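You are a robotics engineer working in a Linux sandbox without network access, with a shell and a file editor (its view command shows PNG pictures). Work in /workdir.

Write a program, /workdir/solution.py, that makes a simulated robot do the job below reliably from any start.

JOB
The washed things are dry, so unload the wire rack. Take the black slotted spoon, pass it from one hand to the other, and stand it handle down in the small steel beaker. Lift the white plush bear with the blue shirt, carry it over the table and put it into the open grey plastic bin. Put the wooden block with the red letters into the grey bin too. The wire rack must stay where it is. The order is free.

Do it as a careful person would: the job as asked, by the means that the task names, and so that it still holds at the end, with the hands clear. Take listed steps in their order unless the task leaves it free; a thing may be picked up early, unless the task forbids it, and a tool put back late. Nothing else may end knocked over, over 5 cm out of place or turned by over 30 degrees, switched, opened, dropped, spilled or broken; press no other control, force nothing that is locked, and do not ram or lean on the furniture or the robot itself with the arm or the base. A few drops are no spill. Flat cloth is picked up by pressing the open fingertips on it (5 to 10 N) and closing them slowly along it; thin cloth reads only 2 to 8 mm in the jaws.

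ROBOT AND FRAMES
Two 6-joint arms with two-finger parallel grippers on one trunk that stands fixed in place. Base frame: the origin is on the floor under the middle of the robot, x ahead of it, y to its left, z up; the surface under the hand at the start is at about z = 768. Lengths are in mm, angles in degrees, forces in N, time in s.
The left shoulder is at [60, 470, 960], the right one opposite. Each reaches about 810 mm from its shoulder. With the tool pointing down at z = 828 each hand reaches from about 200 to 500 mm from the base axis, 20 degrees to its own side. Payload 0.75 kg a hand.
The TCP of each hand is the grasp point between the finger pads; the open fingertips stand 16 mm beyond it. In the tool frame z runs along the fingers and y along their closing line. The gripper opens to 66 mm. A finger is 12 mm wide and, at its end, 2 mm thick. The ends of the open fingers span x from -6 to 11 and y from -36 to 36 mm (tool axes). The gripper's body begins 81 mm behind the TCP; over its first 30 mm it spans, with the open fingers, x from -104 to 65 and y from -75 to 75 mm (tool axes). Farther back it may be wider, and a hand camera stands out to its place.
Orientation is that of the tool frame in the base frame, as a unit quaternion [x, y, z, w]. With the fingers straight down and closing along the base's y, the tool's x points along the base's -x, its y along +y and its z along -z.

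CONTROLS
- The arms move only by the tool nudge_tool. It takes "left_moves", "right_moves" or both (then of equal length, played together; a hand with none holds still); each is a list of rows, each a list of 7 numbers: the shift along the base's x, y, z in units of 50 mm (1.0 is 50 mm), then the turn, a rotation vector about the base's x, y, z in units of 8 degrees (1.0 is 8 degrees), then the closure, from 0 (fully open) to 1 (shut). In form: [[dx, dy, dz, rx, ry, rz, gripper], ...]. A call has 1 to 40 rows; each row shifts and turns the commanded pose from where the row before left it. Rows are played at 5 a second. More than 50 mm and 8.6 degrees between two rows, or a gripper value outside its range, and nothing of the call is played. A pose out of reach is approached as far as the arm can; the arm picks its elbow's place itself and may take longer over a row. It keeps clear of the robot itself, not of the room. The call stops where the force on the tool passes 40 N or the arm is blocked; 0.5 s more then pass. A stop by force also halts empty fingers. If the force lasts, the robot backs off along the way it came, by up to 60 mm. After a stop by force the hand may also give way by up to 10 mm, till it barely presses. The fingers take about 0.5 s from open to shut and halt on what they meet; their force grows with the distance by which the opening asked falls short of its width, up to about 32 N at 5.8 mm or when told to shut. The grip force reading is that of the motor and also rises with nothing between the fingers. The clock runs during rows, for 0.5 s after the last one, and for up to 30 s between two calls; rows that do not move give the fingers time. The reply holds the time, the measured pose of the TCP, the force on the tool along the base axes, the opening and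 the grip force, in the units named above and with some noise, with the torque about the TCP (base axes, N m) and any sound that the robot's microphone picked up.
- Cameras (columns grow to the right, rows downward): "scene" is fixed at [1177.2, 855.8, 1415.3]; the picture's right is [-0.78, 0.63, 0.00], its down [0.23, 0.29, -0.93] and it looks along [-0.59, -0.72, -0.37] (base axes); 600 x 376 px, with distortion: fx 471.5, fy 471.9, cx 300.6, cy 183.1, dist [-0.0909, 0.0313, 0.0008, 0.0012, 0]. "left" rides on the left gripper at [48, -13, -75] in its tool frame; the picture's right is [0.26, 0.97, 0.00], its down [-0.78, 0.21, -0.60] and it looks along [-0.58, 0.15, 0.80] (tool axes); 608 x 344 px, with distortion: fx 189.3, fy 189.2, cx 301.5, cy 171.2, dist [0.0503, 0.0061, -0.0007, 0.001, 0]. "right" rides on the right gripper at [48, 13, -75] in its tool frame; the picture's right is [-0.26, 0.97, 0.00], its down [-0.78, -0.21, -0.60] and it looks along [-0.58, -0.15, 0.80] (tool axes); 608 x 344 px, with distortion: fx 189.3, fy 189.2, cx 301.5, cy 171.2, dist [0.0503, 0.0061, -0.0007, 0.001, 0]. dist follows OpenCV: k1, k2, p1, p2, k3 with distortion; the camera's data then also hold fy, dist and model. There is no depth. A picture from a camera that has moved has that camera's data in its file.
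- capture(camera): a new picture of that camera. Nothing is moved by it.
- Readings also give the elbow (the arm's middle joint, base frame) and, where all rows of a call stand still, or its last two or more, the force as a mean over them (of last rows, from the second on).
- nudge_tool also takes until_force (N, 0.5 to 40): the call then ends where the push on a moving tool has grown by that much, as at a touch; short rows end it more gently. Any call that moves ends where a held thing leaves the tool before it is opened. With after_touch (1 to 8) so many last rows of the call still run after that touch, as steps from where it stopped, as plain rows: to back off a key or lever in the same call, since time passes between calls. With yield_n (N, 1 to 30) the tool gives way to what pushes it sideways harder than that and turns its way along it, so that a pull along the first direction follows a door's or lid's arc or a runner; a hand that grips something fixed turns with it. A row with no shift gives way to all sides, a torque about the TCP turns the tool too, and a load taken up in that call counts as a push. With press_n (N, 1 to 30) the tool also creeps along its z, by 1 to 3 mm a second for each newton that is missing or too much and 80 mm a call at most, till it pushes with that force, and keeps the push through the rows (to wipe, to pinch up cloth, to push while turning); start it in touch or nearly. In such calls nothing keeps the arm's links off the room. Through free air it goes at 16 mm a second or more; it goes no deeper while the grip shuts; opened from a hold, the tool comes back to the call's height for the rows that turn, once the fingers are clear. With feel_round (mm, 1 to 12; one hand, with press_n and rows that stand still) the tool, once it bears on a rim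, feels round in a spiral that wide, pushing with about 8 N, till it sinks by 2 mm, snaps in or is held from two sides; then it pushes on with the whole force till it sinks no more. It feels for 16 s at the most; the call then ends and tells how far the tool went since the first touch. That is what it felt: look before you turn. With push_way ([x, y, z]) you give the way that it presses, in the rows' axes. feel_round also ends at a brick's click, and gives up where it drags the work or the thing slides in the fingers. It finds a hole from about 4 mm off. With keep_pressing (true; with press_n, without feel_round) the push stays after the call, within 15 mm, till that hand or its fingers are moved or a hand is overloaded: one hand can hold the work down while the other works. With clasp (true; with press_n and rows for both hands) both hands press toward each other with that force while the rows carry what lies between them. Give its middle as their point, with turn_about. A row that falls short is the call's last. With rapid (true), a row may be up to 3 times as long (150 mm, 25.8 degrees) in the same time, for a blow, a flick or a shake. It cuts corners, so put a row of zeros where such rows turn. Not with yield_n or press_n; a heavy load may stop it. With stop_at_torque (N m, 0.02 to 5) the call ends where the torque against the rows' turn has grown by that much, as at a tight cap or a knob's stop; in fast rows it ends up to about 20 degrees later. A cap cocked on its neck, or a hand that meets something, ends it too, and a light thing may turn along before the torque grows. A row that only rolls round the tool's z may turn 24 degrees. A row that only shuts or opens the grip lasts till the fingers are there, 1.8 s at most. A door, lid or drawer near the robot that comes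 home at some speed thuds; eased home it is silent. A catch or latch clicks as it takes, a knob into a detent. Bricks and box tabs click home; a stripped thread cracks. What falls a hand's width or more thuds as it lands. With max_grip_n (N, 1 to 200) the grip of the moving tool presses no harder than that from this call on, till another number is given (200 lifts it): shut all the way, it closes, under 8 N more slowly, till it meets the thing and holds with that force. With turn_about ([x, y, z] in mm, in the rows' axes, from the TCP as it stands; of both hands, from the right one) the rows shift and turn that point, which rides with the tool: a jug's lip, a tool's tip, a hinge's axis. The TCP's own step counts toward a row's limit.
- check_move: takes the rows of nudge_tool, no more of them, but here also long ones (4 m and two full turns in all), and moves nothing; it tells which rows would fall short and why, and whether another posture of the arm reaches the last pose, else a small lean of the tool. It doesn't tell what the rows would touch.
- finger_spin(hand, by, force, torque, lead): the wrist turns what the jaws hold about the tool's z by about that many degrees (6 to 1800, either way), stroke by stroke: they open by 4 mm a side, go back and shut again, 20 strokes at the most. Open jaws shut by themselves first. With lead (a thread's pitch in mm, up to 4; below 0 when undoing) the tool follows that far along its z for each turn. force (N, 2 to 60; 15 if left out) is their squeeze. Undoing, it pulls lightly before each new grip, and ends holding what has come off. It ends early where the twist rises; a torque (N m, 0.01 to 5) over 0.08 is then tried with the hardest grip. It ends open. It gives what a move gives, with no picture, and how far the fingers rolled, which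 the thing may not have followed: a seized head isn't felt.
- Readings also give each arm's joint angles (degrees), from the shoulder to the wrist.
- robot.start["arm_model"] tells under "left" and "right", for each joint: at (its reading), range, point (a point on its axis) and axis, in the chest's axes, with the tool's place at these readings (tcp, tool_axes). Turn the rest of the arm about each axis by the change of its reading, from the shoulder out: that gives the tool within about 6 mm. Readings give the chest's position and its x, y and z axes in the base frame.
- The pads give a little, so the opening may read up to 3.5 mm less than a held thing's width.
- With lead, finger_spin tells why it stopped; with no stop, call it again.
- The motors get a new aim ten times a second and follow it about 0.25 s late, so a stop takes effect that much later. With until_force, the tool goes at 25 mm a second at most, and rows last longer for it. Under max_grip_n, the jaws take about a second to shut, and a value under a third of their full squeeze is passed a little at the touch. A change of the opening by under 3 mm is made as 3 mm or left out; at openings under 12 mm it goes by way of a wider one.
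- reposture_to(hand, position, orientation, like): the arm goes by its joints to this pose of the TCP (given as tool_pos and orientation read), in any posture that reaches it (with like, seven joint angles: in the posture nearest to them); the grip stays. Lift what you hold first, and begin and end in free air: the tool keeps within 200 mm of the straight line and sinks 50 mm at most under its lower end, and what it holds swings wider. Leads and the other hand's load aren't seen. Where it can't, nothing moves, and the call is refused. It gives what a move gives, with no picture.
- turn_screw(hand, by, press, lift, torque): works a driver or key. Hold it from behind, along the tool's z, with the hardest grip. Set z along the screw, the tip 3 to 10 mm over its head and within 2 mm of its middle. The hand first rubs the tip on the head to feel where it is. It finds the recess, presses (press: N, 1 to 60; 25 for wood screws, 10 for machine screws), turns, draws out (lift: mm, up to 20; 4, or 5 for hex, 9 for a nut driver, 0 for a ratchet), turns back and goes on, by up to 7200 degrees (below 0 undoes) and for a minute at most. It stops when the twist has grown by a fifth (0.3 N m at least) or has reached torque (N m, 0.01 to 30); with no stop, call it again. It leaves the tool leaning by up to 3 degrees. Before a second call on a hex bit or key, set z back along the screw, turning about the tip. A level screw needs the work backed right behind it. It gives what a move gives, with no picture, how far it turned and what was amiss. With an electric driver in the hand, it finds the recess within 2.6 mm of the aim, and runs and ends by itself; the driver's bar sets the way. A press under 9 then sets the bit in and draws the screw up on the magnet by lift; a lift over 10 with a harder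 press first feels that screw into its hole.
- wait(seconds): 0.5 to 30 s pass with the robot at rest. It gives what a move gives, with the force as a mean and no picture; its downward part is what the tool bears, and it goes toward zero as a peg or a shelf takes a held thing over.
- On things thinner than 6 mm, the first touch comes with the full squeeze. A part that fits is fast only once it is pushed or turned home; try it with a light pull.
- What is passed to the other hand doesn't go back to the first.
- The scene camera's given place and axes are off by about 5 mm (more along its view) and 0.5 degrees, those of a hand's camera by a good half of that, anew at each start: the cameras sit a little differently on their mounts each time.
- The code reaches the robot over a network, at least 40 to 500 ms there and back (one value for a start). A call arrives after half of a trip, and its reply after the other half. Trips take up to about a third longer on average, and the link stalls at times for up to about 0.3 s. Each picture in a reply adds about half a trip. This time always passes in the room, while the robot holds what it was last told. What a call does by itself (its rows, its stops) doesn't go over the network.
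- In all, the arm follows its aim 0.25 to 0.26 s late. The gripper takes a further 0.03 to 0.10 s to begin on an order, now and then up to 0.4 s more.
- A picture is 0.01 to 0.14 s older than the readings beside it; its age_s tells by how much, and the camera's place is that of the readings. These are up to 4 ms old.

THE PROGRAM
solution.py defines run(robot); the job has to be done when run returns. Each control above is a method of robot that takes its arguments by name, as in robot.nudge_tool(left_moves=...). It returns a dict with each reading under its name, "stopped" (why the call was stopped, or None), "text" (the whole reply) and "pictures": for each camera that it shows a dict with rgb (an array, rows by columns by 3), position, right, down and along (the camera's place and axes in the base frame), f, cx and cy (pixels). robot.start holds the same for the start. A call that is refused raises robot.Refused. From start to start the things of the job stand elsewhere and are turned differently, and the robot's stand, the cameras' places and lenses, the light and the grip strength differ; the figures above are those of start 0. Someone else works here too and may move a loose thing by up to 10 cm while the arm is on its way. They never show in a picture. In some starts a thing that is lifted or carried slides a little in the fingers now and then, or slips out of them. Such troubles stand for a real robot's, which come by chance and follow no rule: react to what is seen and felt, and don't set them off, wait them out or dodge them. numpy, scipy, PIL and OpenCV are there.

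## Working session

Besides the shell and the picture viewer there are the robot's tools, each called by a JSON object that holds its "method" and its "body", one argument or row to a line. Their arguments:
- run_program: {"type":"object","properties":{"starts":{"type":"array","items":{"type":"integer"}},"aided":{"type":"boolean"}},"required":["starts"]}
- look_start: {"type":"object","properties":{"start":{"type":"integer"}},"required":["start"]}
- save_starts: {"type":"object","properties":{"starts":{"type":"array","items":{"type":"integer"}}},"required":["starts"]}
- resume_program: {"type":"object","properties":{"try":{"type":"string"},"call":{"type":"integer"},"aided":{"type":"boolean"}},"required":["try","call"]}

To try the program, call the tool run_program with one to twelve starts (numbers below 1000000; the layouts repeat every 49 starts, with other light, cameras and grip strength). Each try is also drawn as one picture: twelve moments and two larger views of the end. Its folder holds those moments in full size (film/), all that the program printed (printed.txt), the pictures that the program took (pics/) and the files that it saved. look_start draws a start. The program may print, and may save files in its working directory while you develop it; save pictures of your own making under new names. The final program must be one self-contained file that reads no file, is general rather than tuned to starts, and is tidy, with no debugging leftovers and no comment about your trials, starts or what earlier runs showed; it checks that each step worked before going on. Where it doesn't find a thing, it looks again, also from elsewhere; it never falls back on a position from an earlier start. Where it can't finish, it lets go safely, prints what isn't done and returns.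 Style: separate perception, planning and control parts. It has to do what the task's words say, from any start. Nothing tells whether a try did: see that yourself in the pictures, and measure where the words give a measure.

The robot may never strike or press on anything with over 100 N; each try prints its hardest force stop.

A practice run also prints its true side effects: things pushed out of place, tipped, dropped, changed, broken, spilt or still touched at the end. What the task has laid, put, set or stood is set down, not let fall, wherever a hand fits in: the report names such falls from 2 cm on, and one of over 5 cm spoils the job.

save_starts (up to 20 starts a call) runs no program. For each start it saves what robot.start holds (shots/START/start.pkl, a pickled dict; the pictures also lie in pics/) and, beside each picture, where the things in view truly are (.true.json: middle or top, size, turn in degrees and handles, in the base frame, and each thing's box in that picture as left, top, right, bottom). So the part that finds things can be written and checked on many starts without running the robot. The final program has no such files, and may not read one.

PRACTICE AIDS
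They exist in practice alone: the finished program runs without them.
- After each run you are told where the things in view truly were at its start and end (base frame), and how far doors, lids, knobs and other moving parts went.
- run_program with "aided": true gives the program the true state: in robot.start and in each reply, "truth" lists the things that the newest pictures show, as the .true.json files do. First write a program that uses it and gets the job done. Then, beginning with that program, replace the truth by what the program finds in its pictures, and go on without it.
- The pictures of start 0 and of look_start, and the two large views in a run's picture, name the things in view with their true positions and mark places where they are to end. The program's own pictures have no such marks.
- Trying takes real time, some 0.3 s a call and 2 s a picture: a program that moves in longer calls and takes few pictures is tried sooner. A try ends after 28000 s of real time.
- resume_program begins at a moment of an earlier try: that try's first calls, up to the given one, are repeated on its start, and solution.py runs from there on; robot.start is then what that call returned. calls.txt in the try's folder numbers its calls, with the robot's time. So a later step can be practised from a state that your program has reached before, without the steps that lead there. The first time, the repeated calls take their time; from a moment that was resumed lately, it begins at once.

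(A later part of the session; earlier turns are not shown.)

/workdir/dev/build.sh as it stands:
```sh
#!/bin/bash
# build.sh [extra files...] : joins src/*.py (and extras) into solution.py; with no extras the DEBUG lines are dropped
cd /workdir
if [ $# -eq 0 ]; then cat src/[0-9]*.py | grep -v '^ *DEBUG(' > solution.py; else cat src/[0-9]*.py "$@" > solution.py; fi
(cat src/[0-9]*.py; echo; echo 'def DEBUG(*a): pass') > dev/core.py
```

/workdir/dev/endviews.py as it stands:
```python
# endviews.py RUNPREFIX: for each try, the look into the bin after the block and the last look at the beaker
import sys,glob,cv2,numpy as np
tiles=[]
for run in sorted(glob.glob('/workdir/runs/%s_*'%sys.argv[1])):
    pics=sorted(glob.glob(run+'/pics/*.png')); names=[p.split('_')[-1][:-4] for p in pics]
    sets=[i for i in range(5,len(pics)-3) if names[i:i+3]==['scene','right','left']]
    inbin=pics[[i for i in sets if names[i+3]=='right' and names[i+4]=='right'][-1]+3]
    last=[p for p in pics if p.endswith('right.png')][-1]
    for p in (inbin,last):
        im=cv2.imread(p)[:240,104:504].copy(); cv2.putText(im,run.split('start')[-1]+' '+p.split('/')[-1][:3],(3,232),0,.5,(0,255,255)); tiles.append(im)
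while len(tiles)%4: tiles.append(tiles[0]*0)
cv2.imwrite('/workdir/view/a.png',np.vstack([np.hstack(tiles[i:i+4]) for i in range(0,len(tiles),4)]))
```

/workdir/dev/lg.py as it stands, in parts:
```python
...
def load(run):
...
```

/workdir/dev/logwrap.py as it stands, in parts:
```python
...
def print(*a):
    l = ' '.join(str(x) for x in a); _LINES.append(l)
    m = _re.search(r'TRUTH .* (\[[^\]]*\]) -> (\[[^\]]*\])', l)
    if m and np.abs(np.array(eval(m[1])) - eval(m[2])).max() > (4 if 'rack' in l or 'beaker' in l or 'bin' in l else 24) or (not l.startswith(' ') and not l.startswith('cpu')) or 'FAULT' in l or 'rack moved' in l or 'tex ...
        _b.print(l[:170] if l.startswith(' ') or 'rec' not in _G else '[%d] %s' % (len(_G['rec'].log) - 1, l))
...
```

View /workdir/view/a.png

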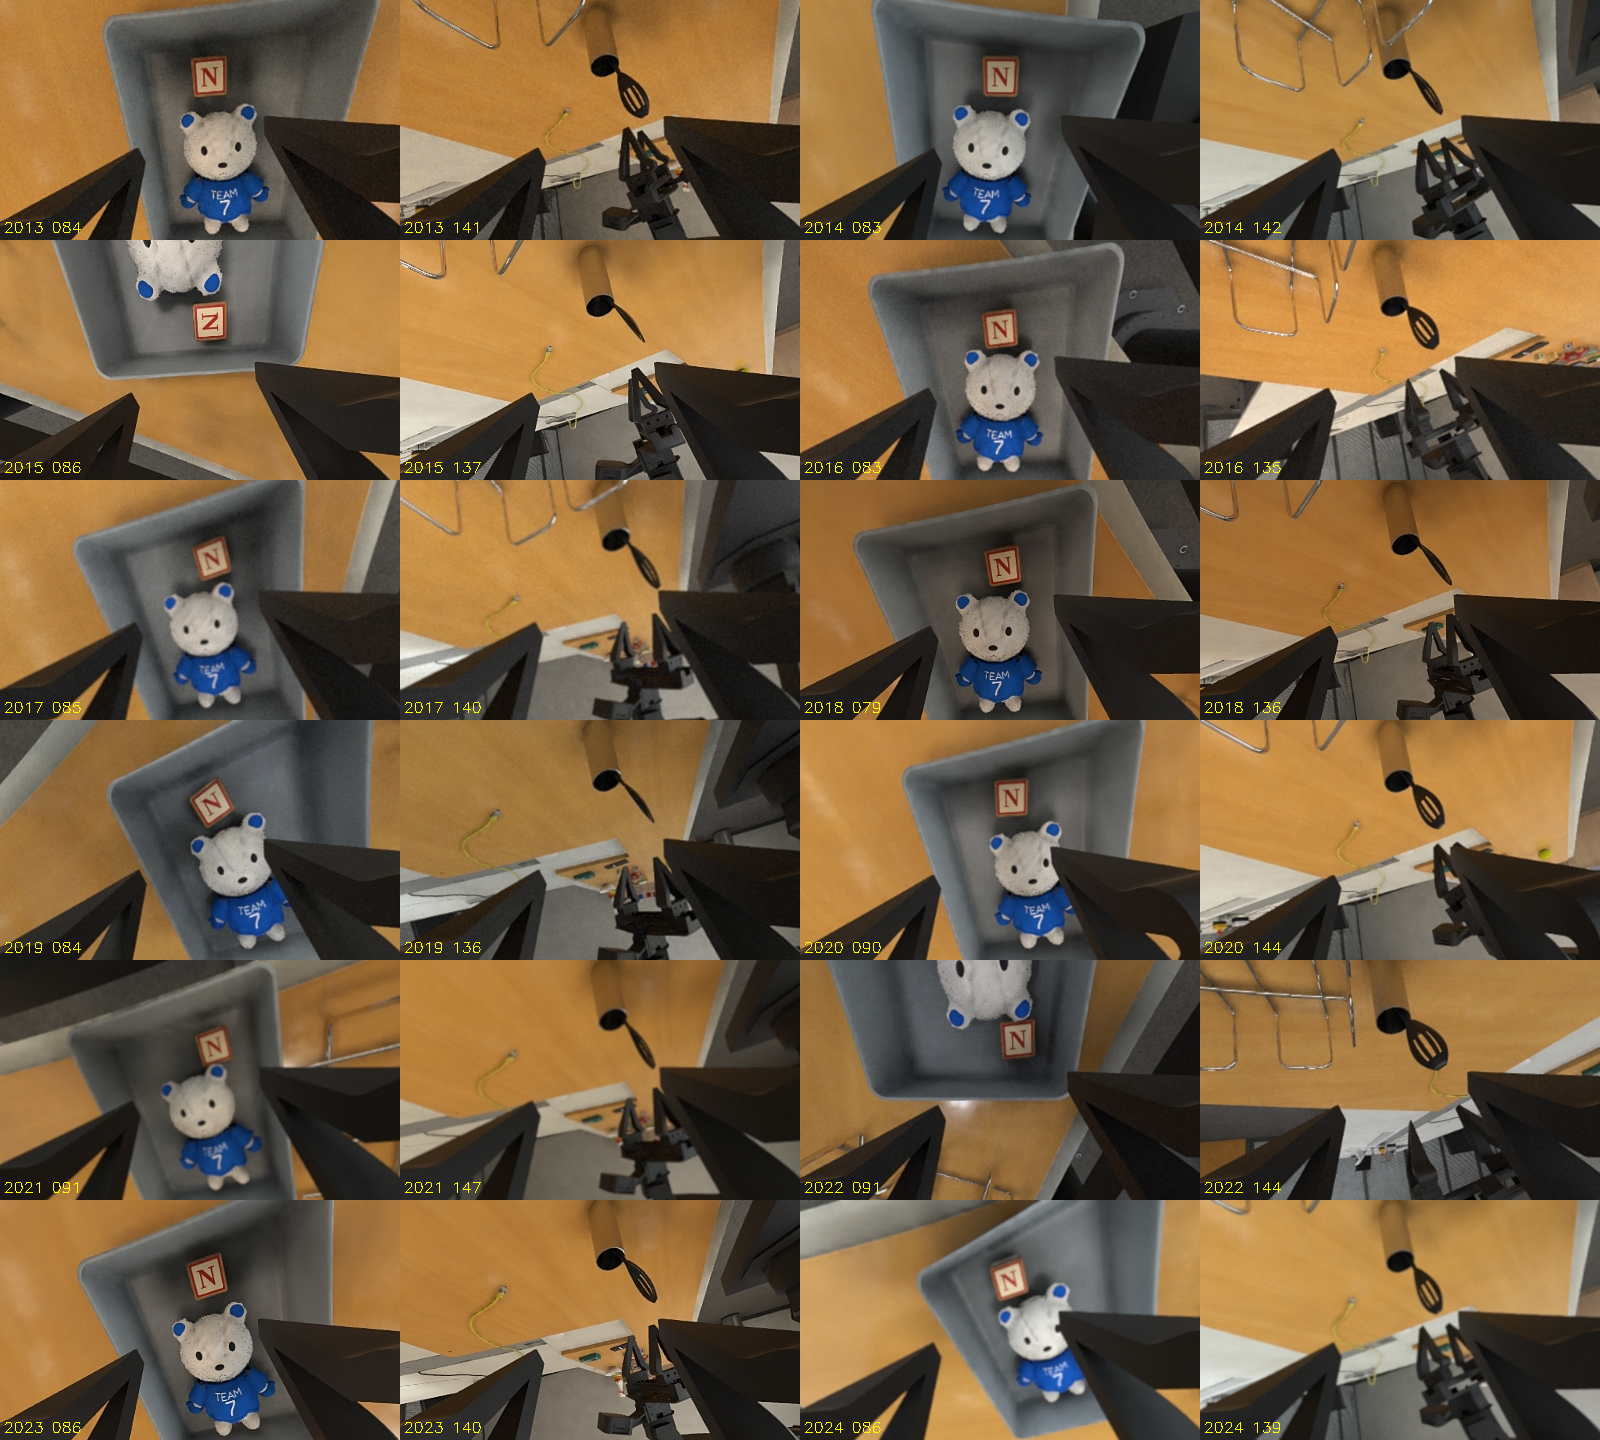

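{"method": "run_program", "body": {
  "starts": [2025,2026,2027,2028,2029,2030,2031,2032,2033,2034,2035,2036]
}}

```text
start 2025: the program ran to its end; ended at 253 s after 124 calls; force stops 1, the hardest at 40 N; side effects: none; picture: runs/042_start2025/film.png
truly, at the start (base frame, mm): slotted spoon middle [341.0, -96.0, 779.0], turned -84.0 degrees; steel beaker top [413.0, 142.0, 771.0], turned -33.0 degrees; plush toy middle [526.0, -174.0, 802.0]; letter block middle [532.0, -35.0, 785.0], turned -90.0 degrees; steel beaker middle [413.0, 142.0, 818.0], turned -33.0 degrees; wire rack middle [472.0, -115.0, 823.0], turned -91.0 degrees; grey toy bin middle [522.0, -527.0, 805.0], turned -153.0 degrees
truly, at the end (base frame, mm): slotted spoon middle [394.0, 150.0, 869.0], turned 100.0 degrees; steel beaker top [413.0, 142.0, 771.0], turned -33.0 degrees; plush toy middle [519.0, -512.0, 801.0]; steel beaker middle [413.0, 142.0, 818.0], turned -33.0 degrees; wire rack middle [472.0, -115.0, 823.0], turned -91.0 degrees
All done.

start 2026: the program ran to its end; ended at 238 s after 113 calls; force stops 0; side effects: none; picture: runs/042_start2026/film.png
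truly, at the start (base frame, mm): slotted spoon middle [291.0, -96.0, 779.0], turned -84.0 degrees; steel beaker top [426.0, 132.0, 771.0], turned -98.0 degrees; plush toy middle [476.0, -174.0, 802.0]; grey toy bin top [349.0, -536.0, 772.0], turned 106.0 degrees; letter block middle [482.0, -35.0, 785.0], turned -90.0 degrees; steel beaker middle [426.0, 132.0, 818.0], turned -98.0 degrees; wire rack middle [422.0, -115.0, 823.0], turned -91.0 degrees; grey toy bin middle [349.0, -536.0, 805.0], turned 106.0 degrees
truly, at the end (base frame, mm): slotted spoon middle [406.0, 140.0, 868.0], turned 62.0 degrees; steel beaker top [426.0, 132.0, 771.0], turned -98.0 degrees; plush toy middle [347.0, -551.0, 801.0]; steel beaker middle [426.0, 132.0, 818.0], turned -98.0 degrees; wire rack middle [422.0, -115.0, 823.0], turned -91.0 degrees
truly, parts that move: latch of network plug A turns from 0 (shut) to 4 (open) degrees: -0 at the start, -0 to -0 on the way, -0 at the end
All done.

start 2027: the program ran to its end; ended at 244 s after 116 calls; force stops 0; side effects: none; picture: runs/042_start2027/film.png
truly, at the start (base frame, mm): slotted spoon middle [291.0, -96.0, 779.0], turned -84.0 degrees; steel beaker top [456.0, 104.0, 771.0], turned -152.0 degrees; plush toy middle [476.0, -174.0, 802.0]; grey toy bin top [335.0, -489.0, 772.0], turned 92.0 degrees; letter block middle [482.0, -35.0, 785.0], turned -90.0 degrees; steel beaker middle [456.0, 104.0, 818.0], turned -152.0 degrees; wire rack middle [422.0, -115.0, 823.0], turned -91.0 degrees; grey toy bin middle [335.0, -489.0, 805.0], turned 92.0 degrees
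truly, at the end (base frame, mm): slotted spoon middle [441.0, 119.0, 869.0], turned 40.0 degrees; steel beaker top [456.0, 104.0, 771.0], turned -152.0 degrees; plush toy middle [331.0, -477.0, 802.0]; letter block middle [322.0, -578.0, 789.0], turned 164.0 degrees; steel beaker middle [456.0, 104.0, 818.0], turned -152.0 degrees; wire rack middle [422.0, -115.0, 823.0], turned -91.0 degrees; network plug A middle [761.0, 293.0, 774.0], turned 110.0 degrees
All done.

start 2028: the program ran to its end; ended at 264 s after 124 calls; force stops 0; side effects: none; picture: runs/042_start2028/film.png
truly, at the start (base frame, mm): slotted spoon middle [341.0, -46.0, 779.0], turned -84.0 degrees; steel beaker top [532.0, 281.0, 771.0], turned -99.0 degrees; plush toy middle [526.0, -124.0, 802.0]; grey toy bin top [472.0, -423.0, 772.0], turned 46.0 degrees; letter block middle [532.0, 15.0, 785.0], turned -90.0 degrees; wire rack middle [472.0, -65.0, 823.0], turned -91.0 degrees; steel beaker middle [532.0, 281.0, 818.0], turned -99.0 degrees; grey toy bin middle [472.0, -423.0, 805.0], turned 46.0 degrees
truly, at the end (base frame, mm): slotted spoon middle [512.0, 286.0, 870.0], turned 117.0 degrees; steel beaker top [532.0, 281.0, 771.0], turned -99.0 degrees; plush toy middle [477.0, -415.0, 801.0]; grey toy bin top [472.0, -423.0, 772.0], turned 46.0 degrees; letter block middle [414.0, -481.0, 789.0], turned 127.0 degrees; steel beaker middle [532.0, 281.0, 818.0], turned -99.0 degrees; wire rack middle [472.0, -65.0, 823.0], turned -91.0 degrees; network plug A middle [811.0, 343.0, 774.0], turned 110.0 degrees
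truly, parts that move: latch of network plug A turns from 0 (shut) to 4 (open) degrees: -0 at the start, -0 to -0 on the way, -0 at the end
All done.

start 2029: the program ran to its end; ended at 244 s after 118 calls; force stops 0; side effects: none; picture: runs/042_start2029/film.png
truly, at the start (base frame, mm): slotted spoon middle [291.0, -146.0, 779.0], turned -84.0 degrees; steel beaker top [387.0, 164.0, 771.0], turned -80.0 degrees; plush toy middle [476.0, -224.0, 802.0]; grey toy bin top [536.0, -536.0, 772.0], turned 96.0 degrees; letter block middle [482.0, -85.0, 785.0], turned -90.0 degrees; steel beaker middle [387.0, 164.0, 818.0], turned -80.0 degrees; wire rack middle [422.0, -165.0, 823.0], turned -91.0 degrees
truly, at the end (base frame, mm): slotted spoon middle [368.0, 175.0, 868.0], turned 57.0 degrees; steel beaker top [387.0, 164.0, 771.0], turned -80.0 degrees; plush toy middle [532.0, -515.0, 801.0]; letter block middle [522.0, -621.0, 789.0], turned 179.0 degrees; steel beaker middle [387.0, 164.0, 818.0], turned -80.0 degrees; wire rack middle [422.0, -165.0, 823.0], turned -91.0 degrees
truly, parts that move: latch of network plug A turns from 0 (shut) to 4 (open) degrees: -0 at the start, -0 to -0 on the way, -0 at the end
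All done.

start 2030: the program ran to its end; ended at 247 s after 115 calls; force stops 0; side effects: none; picture: runs/042_start2030/film.png
truly, at the start (base frame, mm): slotted spoon middle [291.0, -46.0, 779.0], turned -84.0 degrees; steel beaker top [477.0, 204.0, 771.0], turned 35.0 degrees; plush toy middle [476.0, -124.0, 802.0]; grey toy bin top [341.0, -390.0, 772.0], turned -176.0 degrees; letter block middle [482.0, 15.0, 785.0], turned -90.0 degrees; steel beaker middle [477.0, 204.0, 818.0], turned 35.0 degrees; wire rack middle [422.0, -65.0, 823.0], turned -91.0 degrees; grey toy bin middle [341.0, -390.0, 805.0], turned -176.0 degrees
truly, at the end (base frame, mm): slotted spoon middle [457.0, 212.0, 868.0], turned 53.0 degrees; steel beaker top [477.0, 204.0, 771.0], turned 35.0 degrees; plush toy middle [351.0, -372.0, 801.0]; letter block middle [266.0, -433.0, 789.0], turned 96.0 degrees; steel beaker middle [477.0, 204.0, 818.0], turned 35.0 degrees; wire rack middle [422.0, -65.0, 823.0], turned -91.0 degrees; network plug A middle [761.0, 343.0, 774.0], turned 110.0 degrees
truly, parts that move: latch of network plug A turns from 0 (shut) to 4 (open) degrees: -0 at the start, -0 to -0 on the way, -0 at the end
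All done.

start 2031: the program ran to its end; ended at 258 s after 115 calls; force stops 0; side effects: none; picture: runs/042_start2031/film.png
truly, at the start (base frame, mm): slotted spoon middle [291.0, -96.0, 779.0], turned -84.0 degrees; steel beaker top [456.0, 124.0, 771.0], turned 2.0 degrees; plush toy middle [476.0, -174.0, 802.0]; grey toy bin top [346.0, -526.0, 772.0], turned -48.0 degrees; letter block middle [482.0, -35.0, 785.0], turned -90.0 degrees; steel beaker middle [456.0, 124.0, 818.0], turned 2.0 degrees; wire rack middle [422.0, -115.0, 823.0], turned -91.0 degrees; grey toy bin middle [346.0, -526.0, 805.0], turned -48.0 degrees
truly, at the end (base frame, mm): slotted spoon middle [448.0, 141.0, 873.0], turned 173.0 degrees; steel beaker top [456.0, 124.0, 771.0], turned 2.0 degrees; plush toy middle [359.0, -530.0, 801.0]; letter block middle [276.0, -490.0, 789.0], turned 43.0 degrees; steel beaker middle [456.0, 124.0, 818.0], turned 2.0 degrees; wire rack middle [422.0, -115.0, 823.0], turned -91.0 degrees; network plug A middle [761.0, 293.0, 774.0], turned 110.0 degrees
All done.

start 2032: the program ran to its end; ended at 236 s after 110 calls; force stops 0; side effects: none; picture: runs/042_start2032/film.png
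truly, at the start (base frame, mm): slotted spoon middle [291.0, -46.0, 779.0], turned -84.0 degrees; steel beaker top [375.0, 233.0, 771.0], turned 18.0 degrees; plush toy middle [476.0, -124.0, 802.0]; grey toy bin top [370.0, -498.0, 772.0], turned -39.0 degrees; letter block middle [482.0, 15.0, 785.0], turned -90.0 degrees; wire rack middle [422.0, -65.0, 823.0], turned -91.0 degrees; steel beaker middle [375.0, 233.0, 818.0], turned 18.0 degrees
truly, at the end (base frame, mm): slotted spoon middle [354.0, 235.0, 868.0], turned 95.0 degrees; steel beaker top [375.0, 233.0, 771.0], turned 18.0 degrees; plush toy middle [382.0, -491.0, 801.0]; steel beaker middle [375.0, 233.0, 818.0], turned 18.0 degrees; wire rack middle [422.0, -65.0, 823.0], turned -91.0 degrees
truly, parts that move: latch of network plug A turns from 0 (shut) to 4 (open) degrees: -0 at the start, -0 to -0 on the way, -0 at the end
All done.

start 2033: the program ran to its end; ended at 223 s after 116 calls; force stops 0; side effects: none; picture: runs/042_start2033/film.png
truly, at the start (base frame, mm): slotted spoon middle [291.0, -96.0, 779.0], turned -84.0 degrees; steel beaker top [495.0, 174.0, 771.0], turned -105.0 degrees; plush toy middle [476.0, -174.0, 802.0]; grey toy bin top [518.0, -463.0, 772.0], turned -48.0 degrees; letter block middle [482.0, -35.0, 785.0], turned -90.0 degrees; wire rack middle [422.0, -115.0, 823.0], turned -91.0 degrees; steel beaker middle [495.0, 174.0, 818.0], turned -105.0 degrees; grey toy bin middle [518.0, -463.0, 805.0], turned -48.0 degrees
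truly, at the end (base frame, mm): slotted spoon middle [485.0, 190.0, 873.0], turned -165.0 degrees; steel beaker top [495.0, 174.0, 771.0], turned -105.0 degrees; plush toy middle [520.0, -478.0, 802.0]; letter block middle [454.0, -412.0, 789.0], turned -138.0 degrees; steel beaker middle [495.0, 174.0, 818.0], turned -105.0 degrees; wire rack middle [422.0, -115.0, 823.0], turned -91.0 degrees; network plug A middle [761.0, 293.0, 774.0], turned 110.0 degrees
truly, parts that move: latch of network plug A turns from 0 (shut) to 4 (open) degrees: -0 at the start, -0 to -0 on the way, -0 at the end
All done.

start 2034: the program ran to its end; ended at 248 s after 114 calls; force stops 0; side effects: none; picture: runs/042_start2034/film.png
truly, at the start (base frame, mm): slotted spoon middle [291.0, -96.0, 779.0], turned -84.0 degrees; steel beaker top [441.0, 255.0, 771.0], turned 150.0 degrees; plush toy middle [476.0, -174.0, 802.0]; grey toy bin top [359.0, -518.0, 772.0], turned 156.0 degrees; letter block middle [482.0, -35.0, 785.0], turned -90.0 degrees; wire rack middle [422.0, -115.0, 823.0], turned -91.0 degrees; steel beaker middle [441.0, 255.0, 818.0], turned 150.0 degrees; grey toy bin middle [359.0, -518.0, 805.0], turned 156.0 degrees
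truly, at the end (base frame, mm): slotted spoon middle [420.0, 258.0, 869.0], turned 99.0 degrees; steel beaker top [441.0, 255.0, 771.0], turned 150.0 degrees; plush toy middle [379.0, -508.0, 801.0]; letter block middle [282.0, -465.0, 789.0], turned 64.0 degrees; steel beaker middle [441.0, 255.0, 818.0], turned 150.0 degrees; wire rack middle [422.0, -115.0, 823.0], turned -91.0 degrees; latch of network plug A middle [759.0, 293.0, 782.0], turned to -0.0 degrees (shut 0.0, open 4.0); network plug A middle [761.0, 293.0, 774.0], turned 110.0 degrees
truly, parts that move: latch of network plug A turns from 0 (shut) to 4 (open) degrees: -0 at the start, -0 to -0 on the way, -0 at the end
All done.

start 2035: the program ran to its end; ended at 242 s after 117 calls; force stops 0; side effects: none; picture: runs/042_start2035/film.png
truly, at the start (base frame, mm): slotted spoon middle [291.0, -46.0, 779.0], turned -84.0 degrees; steel beaker top [449.0, 204.0, 771.0], turned -68.0 degrees; plush toy middle [476.0, -124.0, 802.0]; letter block middle [482.0, 15.0, 785.0], turned -90.0 degrees; wire rack middle [422.0, -65.0, 823.0], turned -91.0 degrees; steel beaker middle [449.0, 204.0, 818.0], turned -68.0 degrees; grey toy bin middle [493.0, -463.0, 805.0], turned 101.0 degrees
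truly, at the end (base frame, mm): slotted spoon middle [428.0, 208.0, 869.0], turned 102.0 degrees; steel beaker top [449.0, 204.0, 771.0], turned -68.0 degrees; plush toy middle [494.0, -448.0, 802.0]; steel beaker middle [449.0, 204.0, 818.0], turned -68.0 degrees; wire rack middle [422.0, -65.0, 823.0], turned -91.0 degrees; latch of network plug A middle [759.0, 343.0, 782.0], turned to -0.0 degrees (shut 0.0, open 4.0); network plug A middle [761.0, 343.0, 774.0], turned 110.0 degrees
truly, parts that move: latch of network plug A turns from 0 (shut) to 4 (open) degrees: -0 at the start, -0 to -0 on the way, -0 at the end
All done.

start 2036: the program ran to its end; ended at 225 s after 116 calls; force stops 0; side effects: none; picture: runs/042_start2036/film.png
truly, at the start (base frame, mm): slotted spoon middle [291.0, -96.0, 779.0], turned -84.0 degrees; steel beaker top [473.0, 233.0, 771.0], turned -164.0 degrees; plush toy middle [476.0, -174.0, 802.0]; grey toy bin top [373.0, -478.0, 772.0], turned -129.0 degrees; letter block middle [482.0, -35.0, 785.0], turned -90.0 degrees; wire rack middle [422.0, -115.0, 823.0], turned -91.0 degrees; steel beaker middle [473.0, 233.0, 818.0], turned -164.0 degrees; grey toy bin middle [373.0, -478.0, 805.0], turned -129.0 degrees
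truly, at the end (base frame, mm): slotted spoon middle [453.0, 239.0, 868.0], turned 57.0 degrees; steel beaker top [473.0, 233.0, 771.0], turned -164.0 degrees; plush toy middle [388.0, -466.0, 802.0]; steel beaker middle [473.0, 233.0, 818.0], turned -164.0 degrees; wire rack middle [422.0, -115.0, 823.0], turned -91.0 degrees; network plug A middle [761.0, 293.0, 774.0], turned 110.0 degrees
truly, parts that move: latch of network plug A turns from 0 (shut) to 4 (open) degrees: -0 at the start, -0 to -0 on the way, -0 at the end
All done.
```

```bash
cd /workdir; python dev/endviews.py 042; cat runs/042_start2025/calls.txt | cut -c1-200 | tr '\n' ';'; echo; ls runs/042_start2025/pics | grep png | tr '\n' ' '; cat runs/042_start2025/printed.txt
```

```text
1 0.2 s capture;2 1.4 s capture;3 1.8 s capture;4 2.4 s capture;5 5.7 s nudge_tool;6 11.1 s nudge_tool;7 11.3 s capture;8 14.3 s nudge_tool;9 14.6 s capture;10 28.4 s nudge_tool;11 28.6 s capture;12 31.3 s nudge_tool;13 31.6 s capture;14 33.8 s nudge_tool;15 37.2 s nudge_tool;16 37.4 s capture;17 42.3 s nudge_tool;18 42.5 s capture;19 44.6 s nudge_tool;20 45.7 s nudge_tool;21 46.0 s capture;22 49.6 s nudge_tool;23 50.8 s nudge_tool;24 51.9 s nudge_tool;25 53.1 s nudge_tool;26 54.2 s nudge_tool;27 55.3 s nudge_tool;28 56.5 s nudge_tool;29 59.0 s nudge_tool;30 63.3 s nudge_tool;31 64.9 s nudge_tool;32 70.3 s nudge_tool;33 71.7 s nudge_tool;34 76.4 s nudge_tool;35 76.6 s capture;36 77.1 s capture;37 77.5 s capture;38 77.9 s capture;39 80.5 s nudge_tool;40 84.2 s nudge_tool;41 85.7 s nudge_tool;42 88.1 s nudge_tool;43 89.4 s nudge_tool;44 91.1 s nudge_tool;45 91.4 s capture;46 96.3 s nudge_tool;47 100.3 s nudge_tool;48 100.5 s capture;49 107.6 s nudge_tool;50 107.9 s capture;51 110.3 s nudge_tool;52 111.7 s nudge_tool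;53 111.9 s capture;54 115.9 s nudge_tool;55 117.5 s nudge_tool;56 119.0 s nudge_tool;57 123.7 s nudge_tool;58 125.1 s nudge_tool;59 133.6 s nudge_tool;60 134.7 s nudge_tool;61 139.4 s nudge_tool;62 139.7 s capture;63 140.1 s capture;64 140.5 s capture;65 140.9 s capture;66 143.5 s nudge_tool;67 146.9 s nudge_tool;68 148.5 s nudge_tool;69 150.8 s nudge_tool;70 152.4 s nudge_tool;71 154.3 s nudge_tool;72 154.6 s capture;73 159.5 s nudge_tool;74 164.1 s nudge_tool;75 164.3 s capture;76 169.0 s nudge_tool;77 170.3 s nudge_tool;78 170.6 s capture;79 172.9 s nudge_tool;80 173.1 s capture;81 176.9 s nudge_tool;82 178.0 s nudge_tool;83 179.2 s nudge_tool;84 180.4 s nudge_tool;85 181.6 s nudge_tool;86 183.1 s nudge_tool;87 191.0 s nudge_tool;88 192.3 s nudge_tool;89 197.0 s nudge_tool;90 201.9 s nudge_tool;91 202.2 s capture;92 202.6 s capture;93 206.3 s nudge_tool;94 207.5 s nudge_tool;95 211.4 s nudge_tool;96 213.2 s nudge_tool;97 214.9 s nudge_tool;98 216.9 s nudge_tool;99 217.1 s capture;100 217.6 s capture;101 220.3 s nudge_tool;102 220.5 s capture;103 224.2 s nudge_tool;104 225.6 s nudge_tool;105 225.8 s capture;106 226.2 s capture;107 229.1 s nudge_tool;108 230.3 s nudge_tool;109 231.4 s nudge_tool;110 231.7 s capture;111 232.1 s capture;112 235.0 s nudge_tool;113 236.3 s nudge_tool;114 238.9 s nudge_tool;115 241.6 s nudge_tool;116 241.9 s capture;117 243.9 s nudge_tool;118 246.3 s nudge_tool;119 247.5 s nudge_tool;120 247.7 s capture;121 248.1 s capture;122 248.5 s capture;123 252.2 s nudge_tool;124 252.5 s capture;
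000_left.png 000_right.png 000_scene.png 001_scene.png 002_scene.png 003_right.png 004_left.png 008_left.png 010_right.png 013_right.png 015_left.png 019_right.png 022_right.png 025_right.png 044_left.png 045_scene.png 046_right.png 047_left.png 056_right.png 060_right.png 063_right.png 066_right.png 078_left.png 079_scene.png 080_right.png 081_left.png 089_right.png 093_right.png 097_right.png 099_right.png 113_right.png 114_left.png 122_right.png 123_left.png 125_right.png 129_right.png 130_left.png 134_right.png 135_left.png 141_right.png 145_scene.png 146_right.png 147_left.png 149_left.png All done.
```

View /workdir/view/a.png

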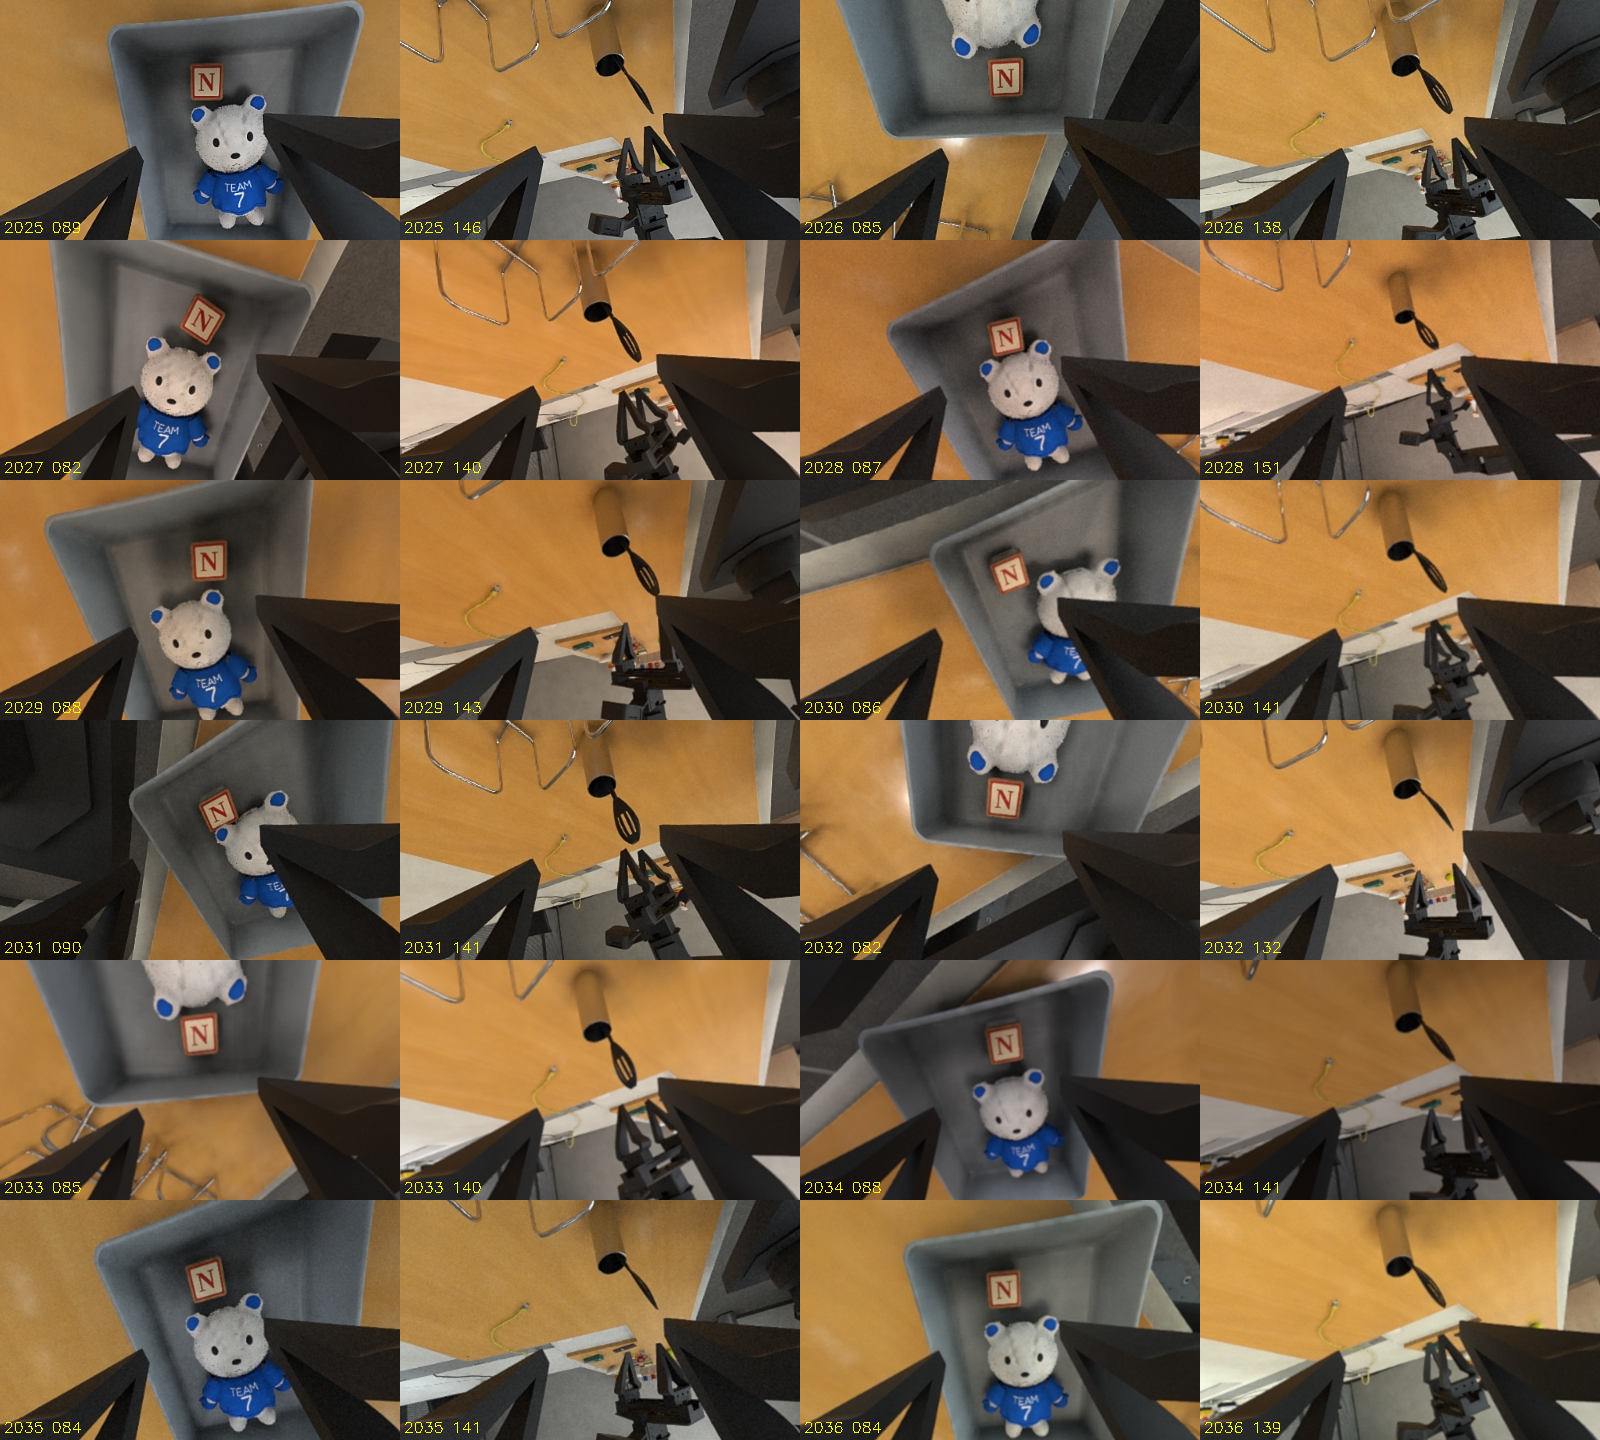

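View /workdir/runs/042_start2025/film.png

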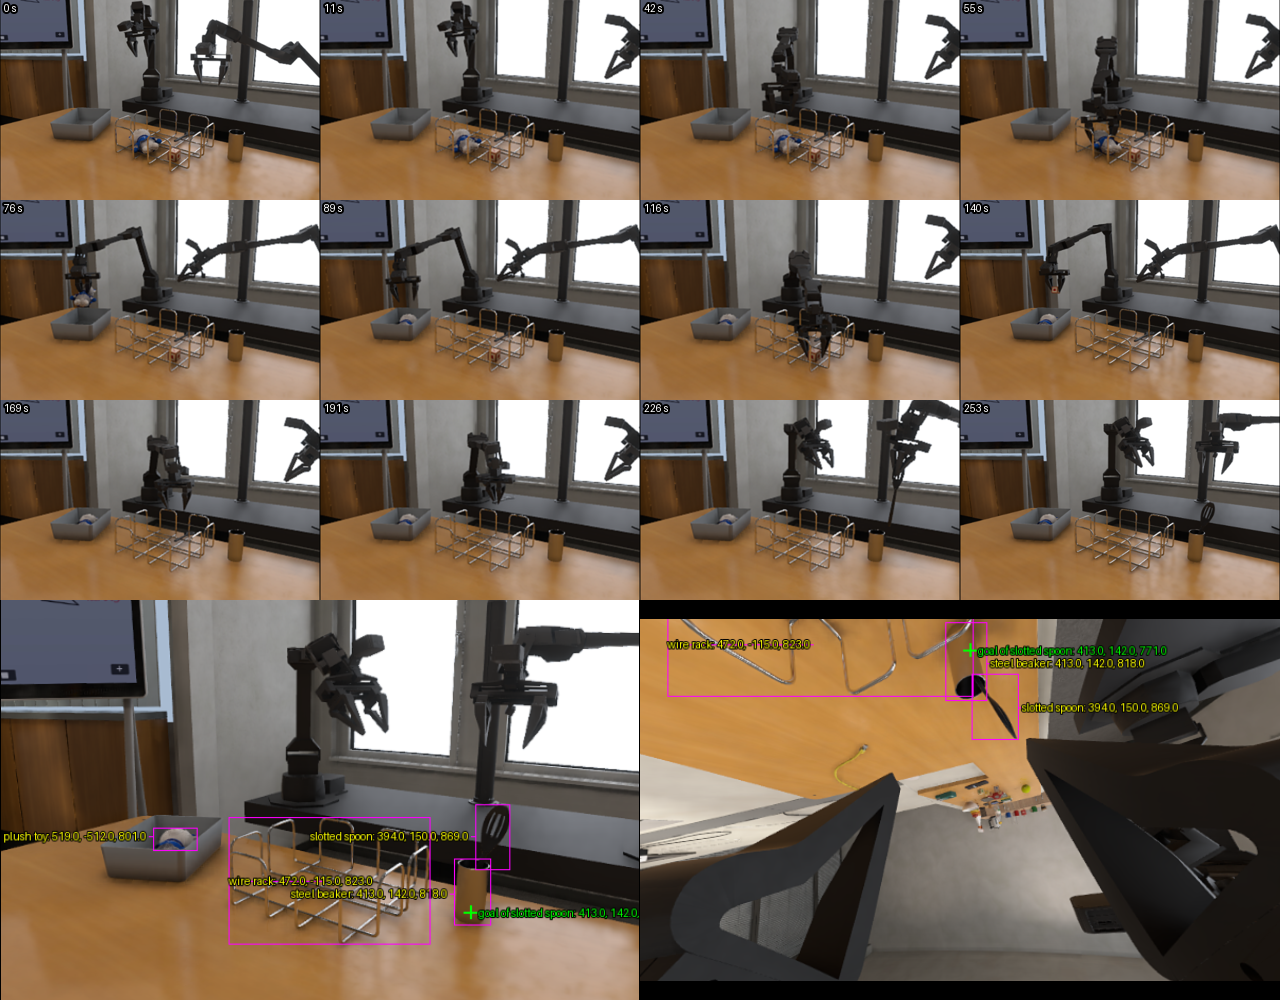

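```bash
cd /workdir; dev/build.sh dev/logwrap.py
```

```text
(no output)
```

{"method": "run_program", "body": {
  "starts": [2025],
  "aided": true
}}

```text
start 2025: the program ran to its end; ended at 251 s after 125 calls; force stops 1, the hardest at 40 N; side effects: none; picture: runs/043_start2025/film.png
truly, at the start (base frame, mm): slotted spoon middle [341.0, -96.0, 779.0], turned -84.0 degrees; steel beaker top [413.0, 142.0, 771.0], turned -33.0 degrees; plush toy middle [526.0, -174.0, 802.0]; letter block middle [532.0, -35.0, 785.0], turned -90.0 degrees; steel beaker middle [413.0, 142.0, 818.0], turned -33.0 degrees; wire rack middle [472.0, -115.0, 823.0], turned -91.0 degrees; grey toy bin middle [522.0, -527.0, 805.0], turned -153.0 degrees
truly, at the end (base frame, mm): slotted spoon middle [394.0, 151.0, 868.0], turned 66.0 degrees; steel beaker top [413.0, 142.0, 771.0], turned -33.0 degrees; plush toy middle [523.0, -510.0, 802.0]; steel beaker middle [413.0, 142.0, 818.0], turned -33.0 degrees; wire rack middle [472.0, -115.0, 823.0], turned -91.0 degrees
[125] All done.
```

```bash
cd /workdir; cp /tmp/final_v2.py solution.py; grep -n "stopped" runs/043_start2025/debug.txt | cut -c1-220; python - <<'E'
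import pickle,numpy as np
log=pickle.load(open('/workdir/runs/043_start2025/log.pkl','rb'))[0]
for n,(name,kw,rep) in enumerate(log):
    if rep.get('stopped') and 'until_force' not in kw:
        for k in (n-1,n,n+1):
            r=log[k][2]
            if 't' in r and 'left_tool_pos' in r: print(k,log[k][0],list(log[k][1]),r['t'],r['left_tool_pos'],r['left_wrist_force'],r['left_joint angles'],r['left_elbow'],'| R',r['right_tool_pos'],r['right_wrist_force'])
        print(rep['text'][:900]); print(len(list(kw.values())[0]))
s=log[0][2]; print(s['left_tool_pos'],s['left_joint angles'],s['right_tool_pos'],s['right_elbow'])
E
```

```text
1:    [5] stopped: stopped in row 9 (left hand): the force on the tool passed its limit at 40 N (the readings are from after the stop); the commanded pose is now the mea
26:    [54] stopped: stopped in row 2 (right hand): the force on the tool changed by as much as was asked; the commanded pose now lies on the row's line, as far along as t
5 nudge_tool ['left_moves'] 5.5 [325.3, 60.7, 1014.6] [1.1, -1.4, 1.2] [57.1, 41.3, 0.0, 36.7, -0.1, 116.1, 57.0] [191.9, 266.0, 1146.0] | R [363.1, -309.1, 1121.3] [-0.2, -0.5, -0.7]
6 nudge_tool ['left_moves'] 10.9 [411.3, 281.2, 1087.3] [18.4, -3.6, 5.5] [9.8, 0.5, 0.0, 92.9, 39.6, 82.6, -83.4] [121.8, 458.9, 1258.9] | R [363.1, -309.2, 1121.3] [0.4, 0.9, 0.1]
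t: 5.5
left_tool_pos: [325.3, 60.7, 1014.6]
left_orientation: [0.0, 0.993, 0.103, -0.066]
left_wrist_force: [1.1, -1.4, 1.2]
left_torque: [0.12, 0.13, 0.01]
left_width: 66.1
left_grip_force: 0.1
left_joint angles: [57.1, 41.3, 0.0, 36.7, -0.1, 116.1, 57.0]
left_elbow: [191.9, 266.0, 1146.0]
right_tool_pos: [363.1, -309.1, 1121.3]
right_orientation: [0.0, 1.0, -0.003, -0.003]
right_wrist_force: [-0.2, -0.5, -0.7]
right_torque: [-0.04, -0.09, -0.03]
right_width: 66.1
right_grip_force: 0.1
right_joint angles: [28.0, -1.6, 0.0, 80.2, -0.1, 102.0, 28.0]
right_elbow: [104.9, -445.8, 1261.9]
left joints allow a turn about the tool's z of: [230.0, -110.0]
chest position: [0.0, -0.1, 960.0]
chest axes: [[1.0, 0.0, 0.0], [0.0, 1.0, 0.0], [0.0, 0.0, 1.0]]
stops so far: 1, the hardest at 40 N
stopped in row 9 (left hand): the force on the tool passed its limit at 40 N (the readings are from after th
9
[353.8, 16.3, 1026.7] [57.1, 50.0, 0.0, 16.6, 0.0, 114.2, 57.0] [362.9, -309.1, 1121.2] [104.9, -445.8, 1261.9]
```

```bash
cd /workdir; md5sum solution.py /tmp/final_v2.py
```

```text
52cb112954b425cbdca3fe56364c4e99  solution.py
52cb112954b425cbdca3fe56364c4e99  /tmp/final_v2.py
```

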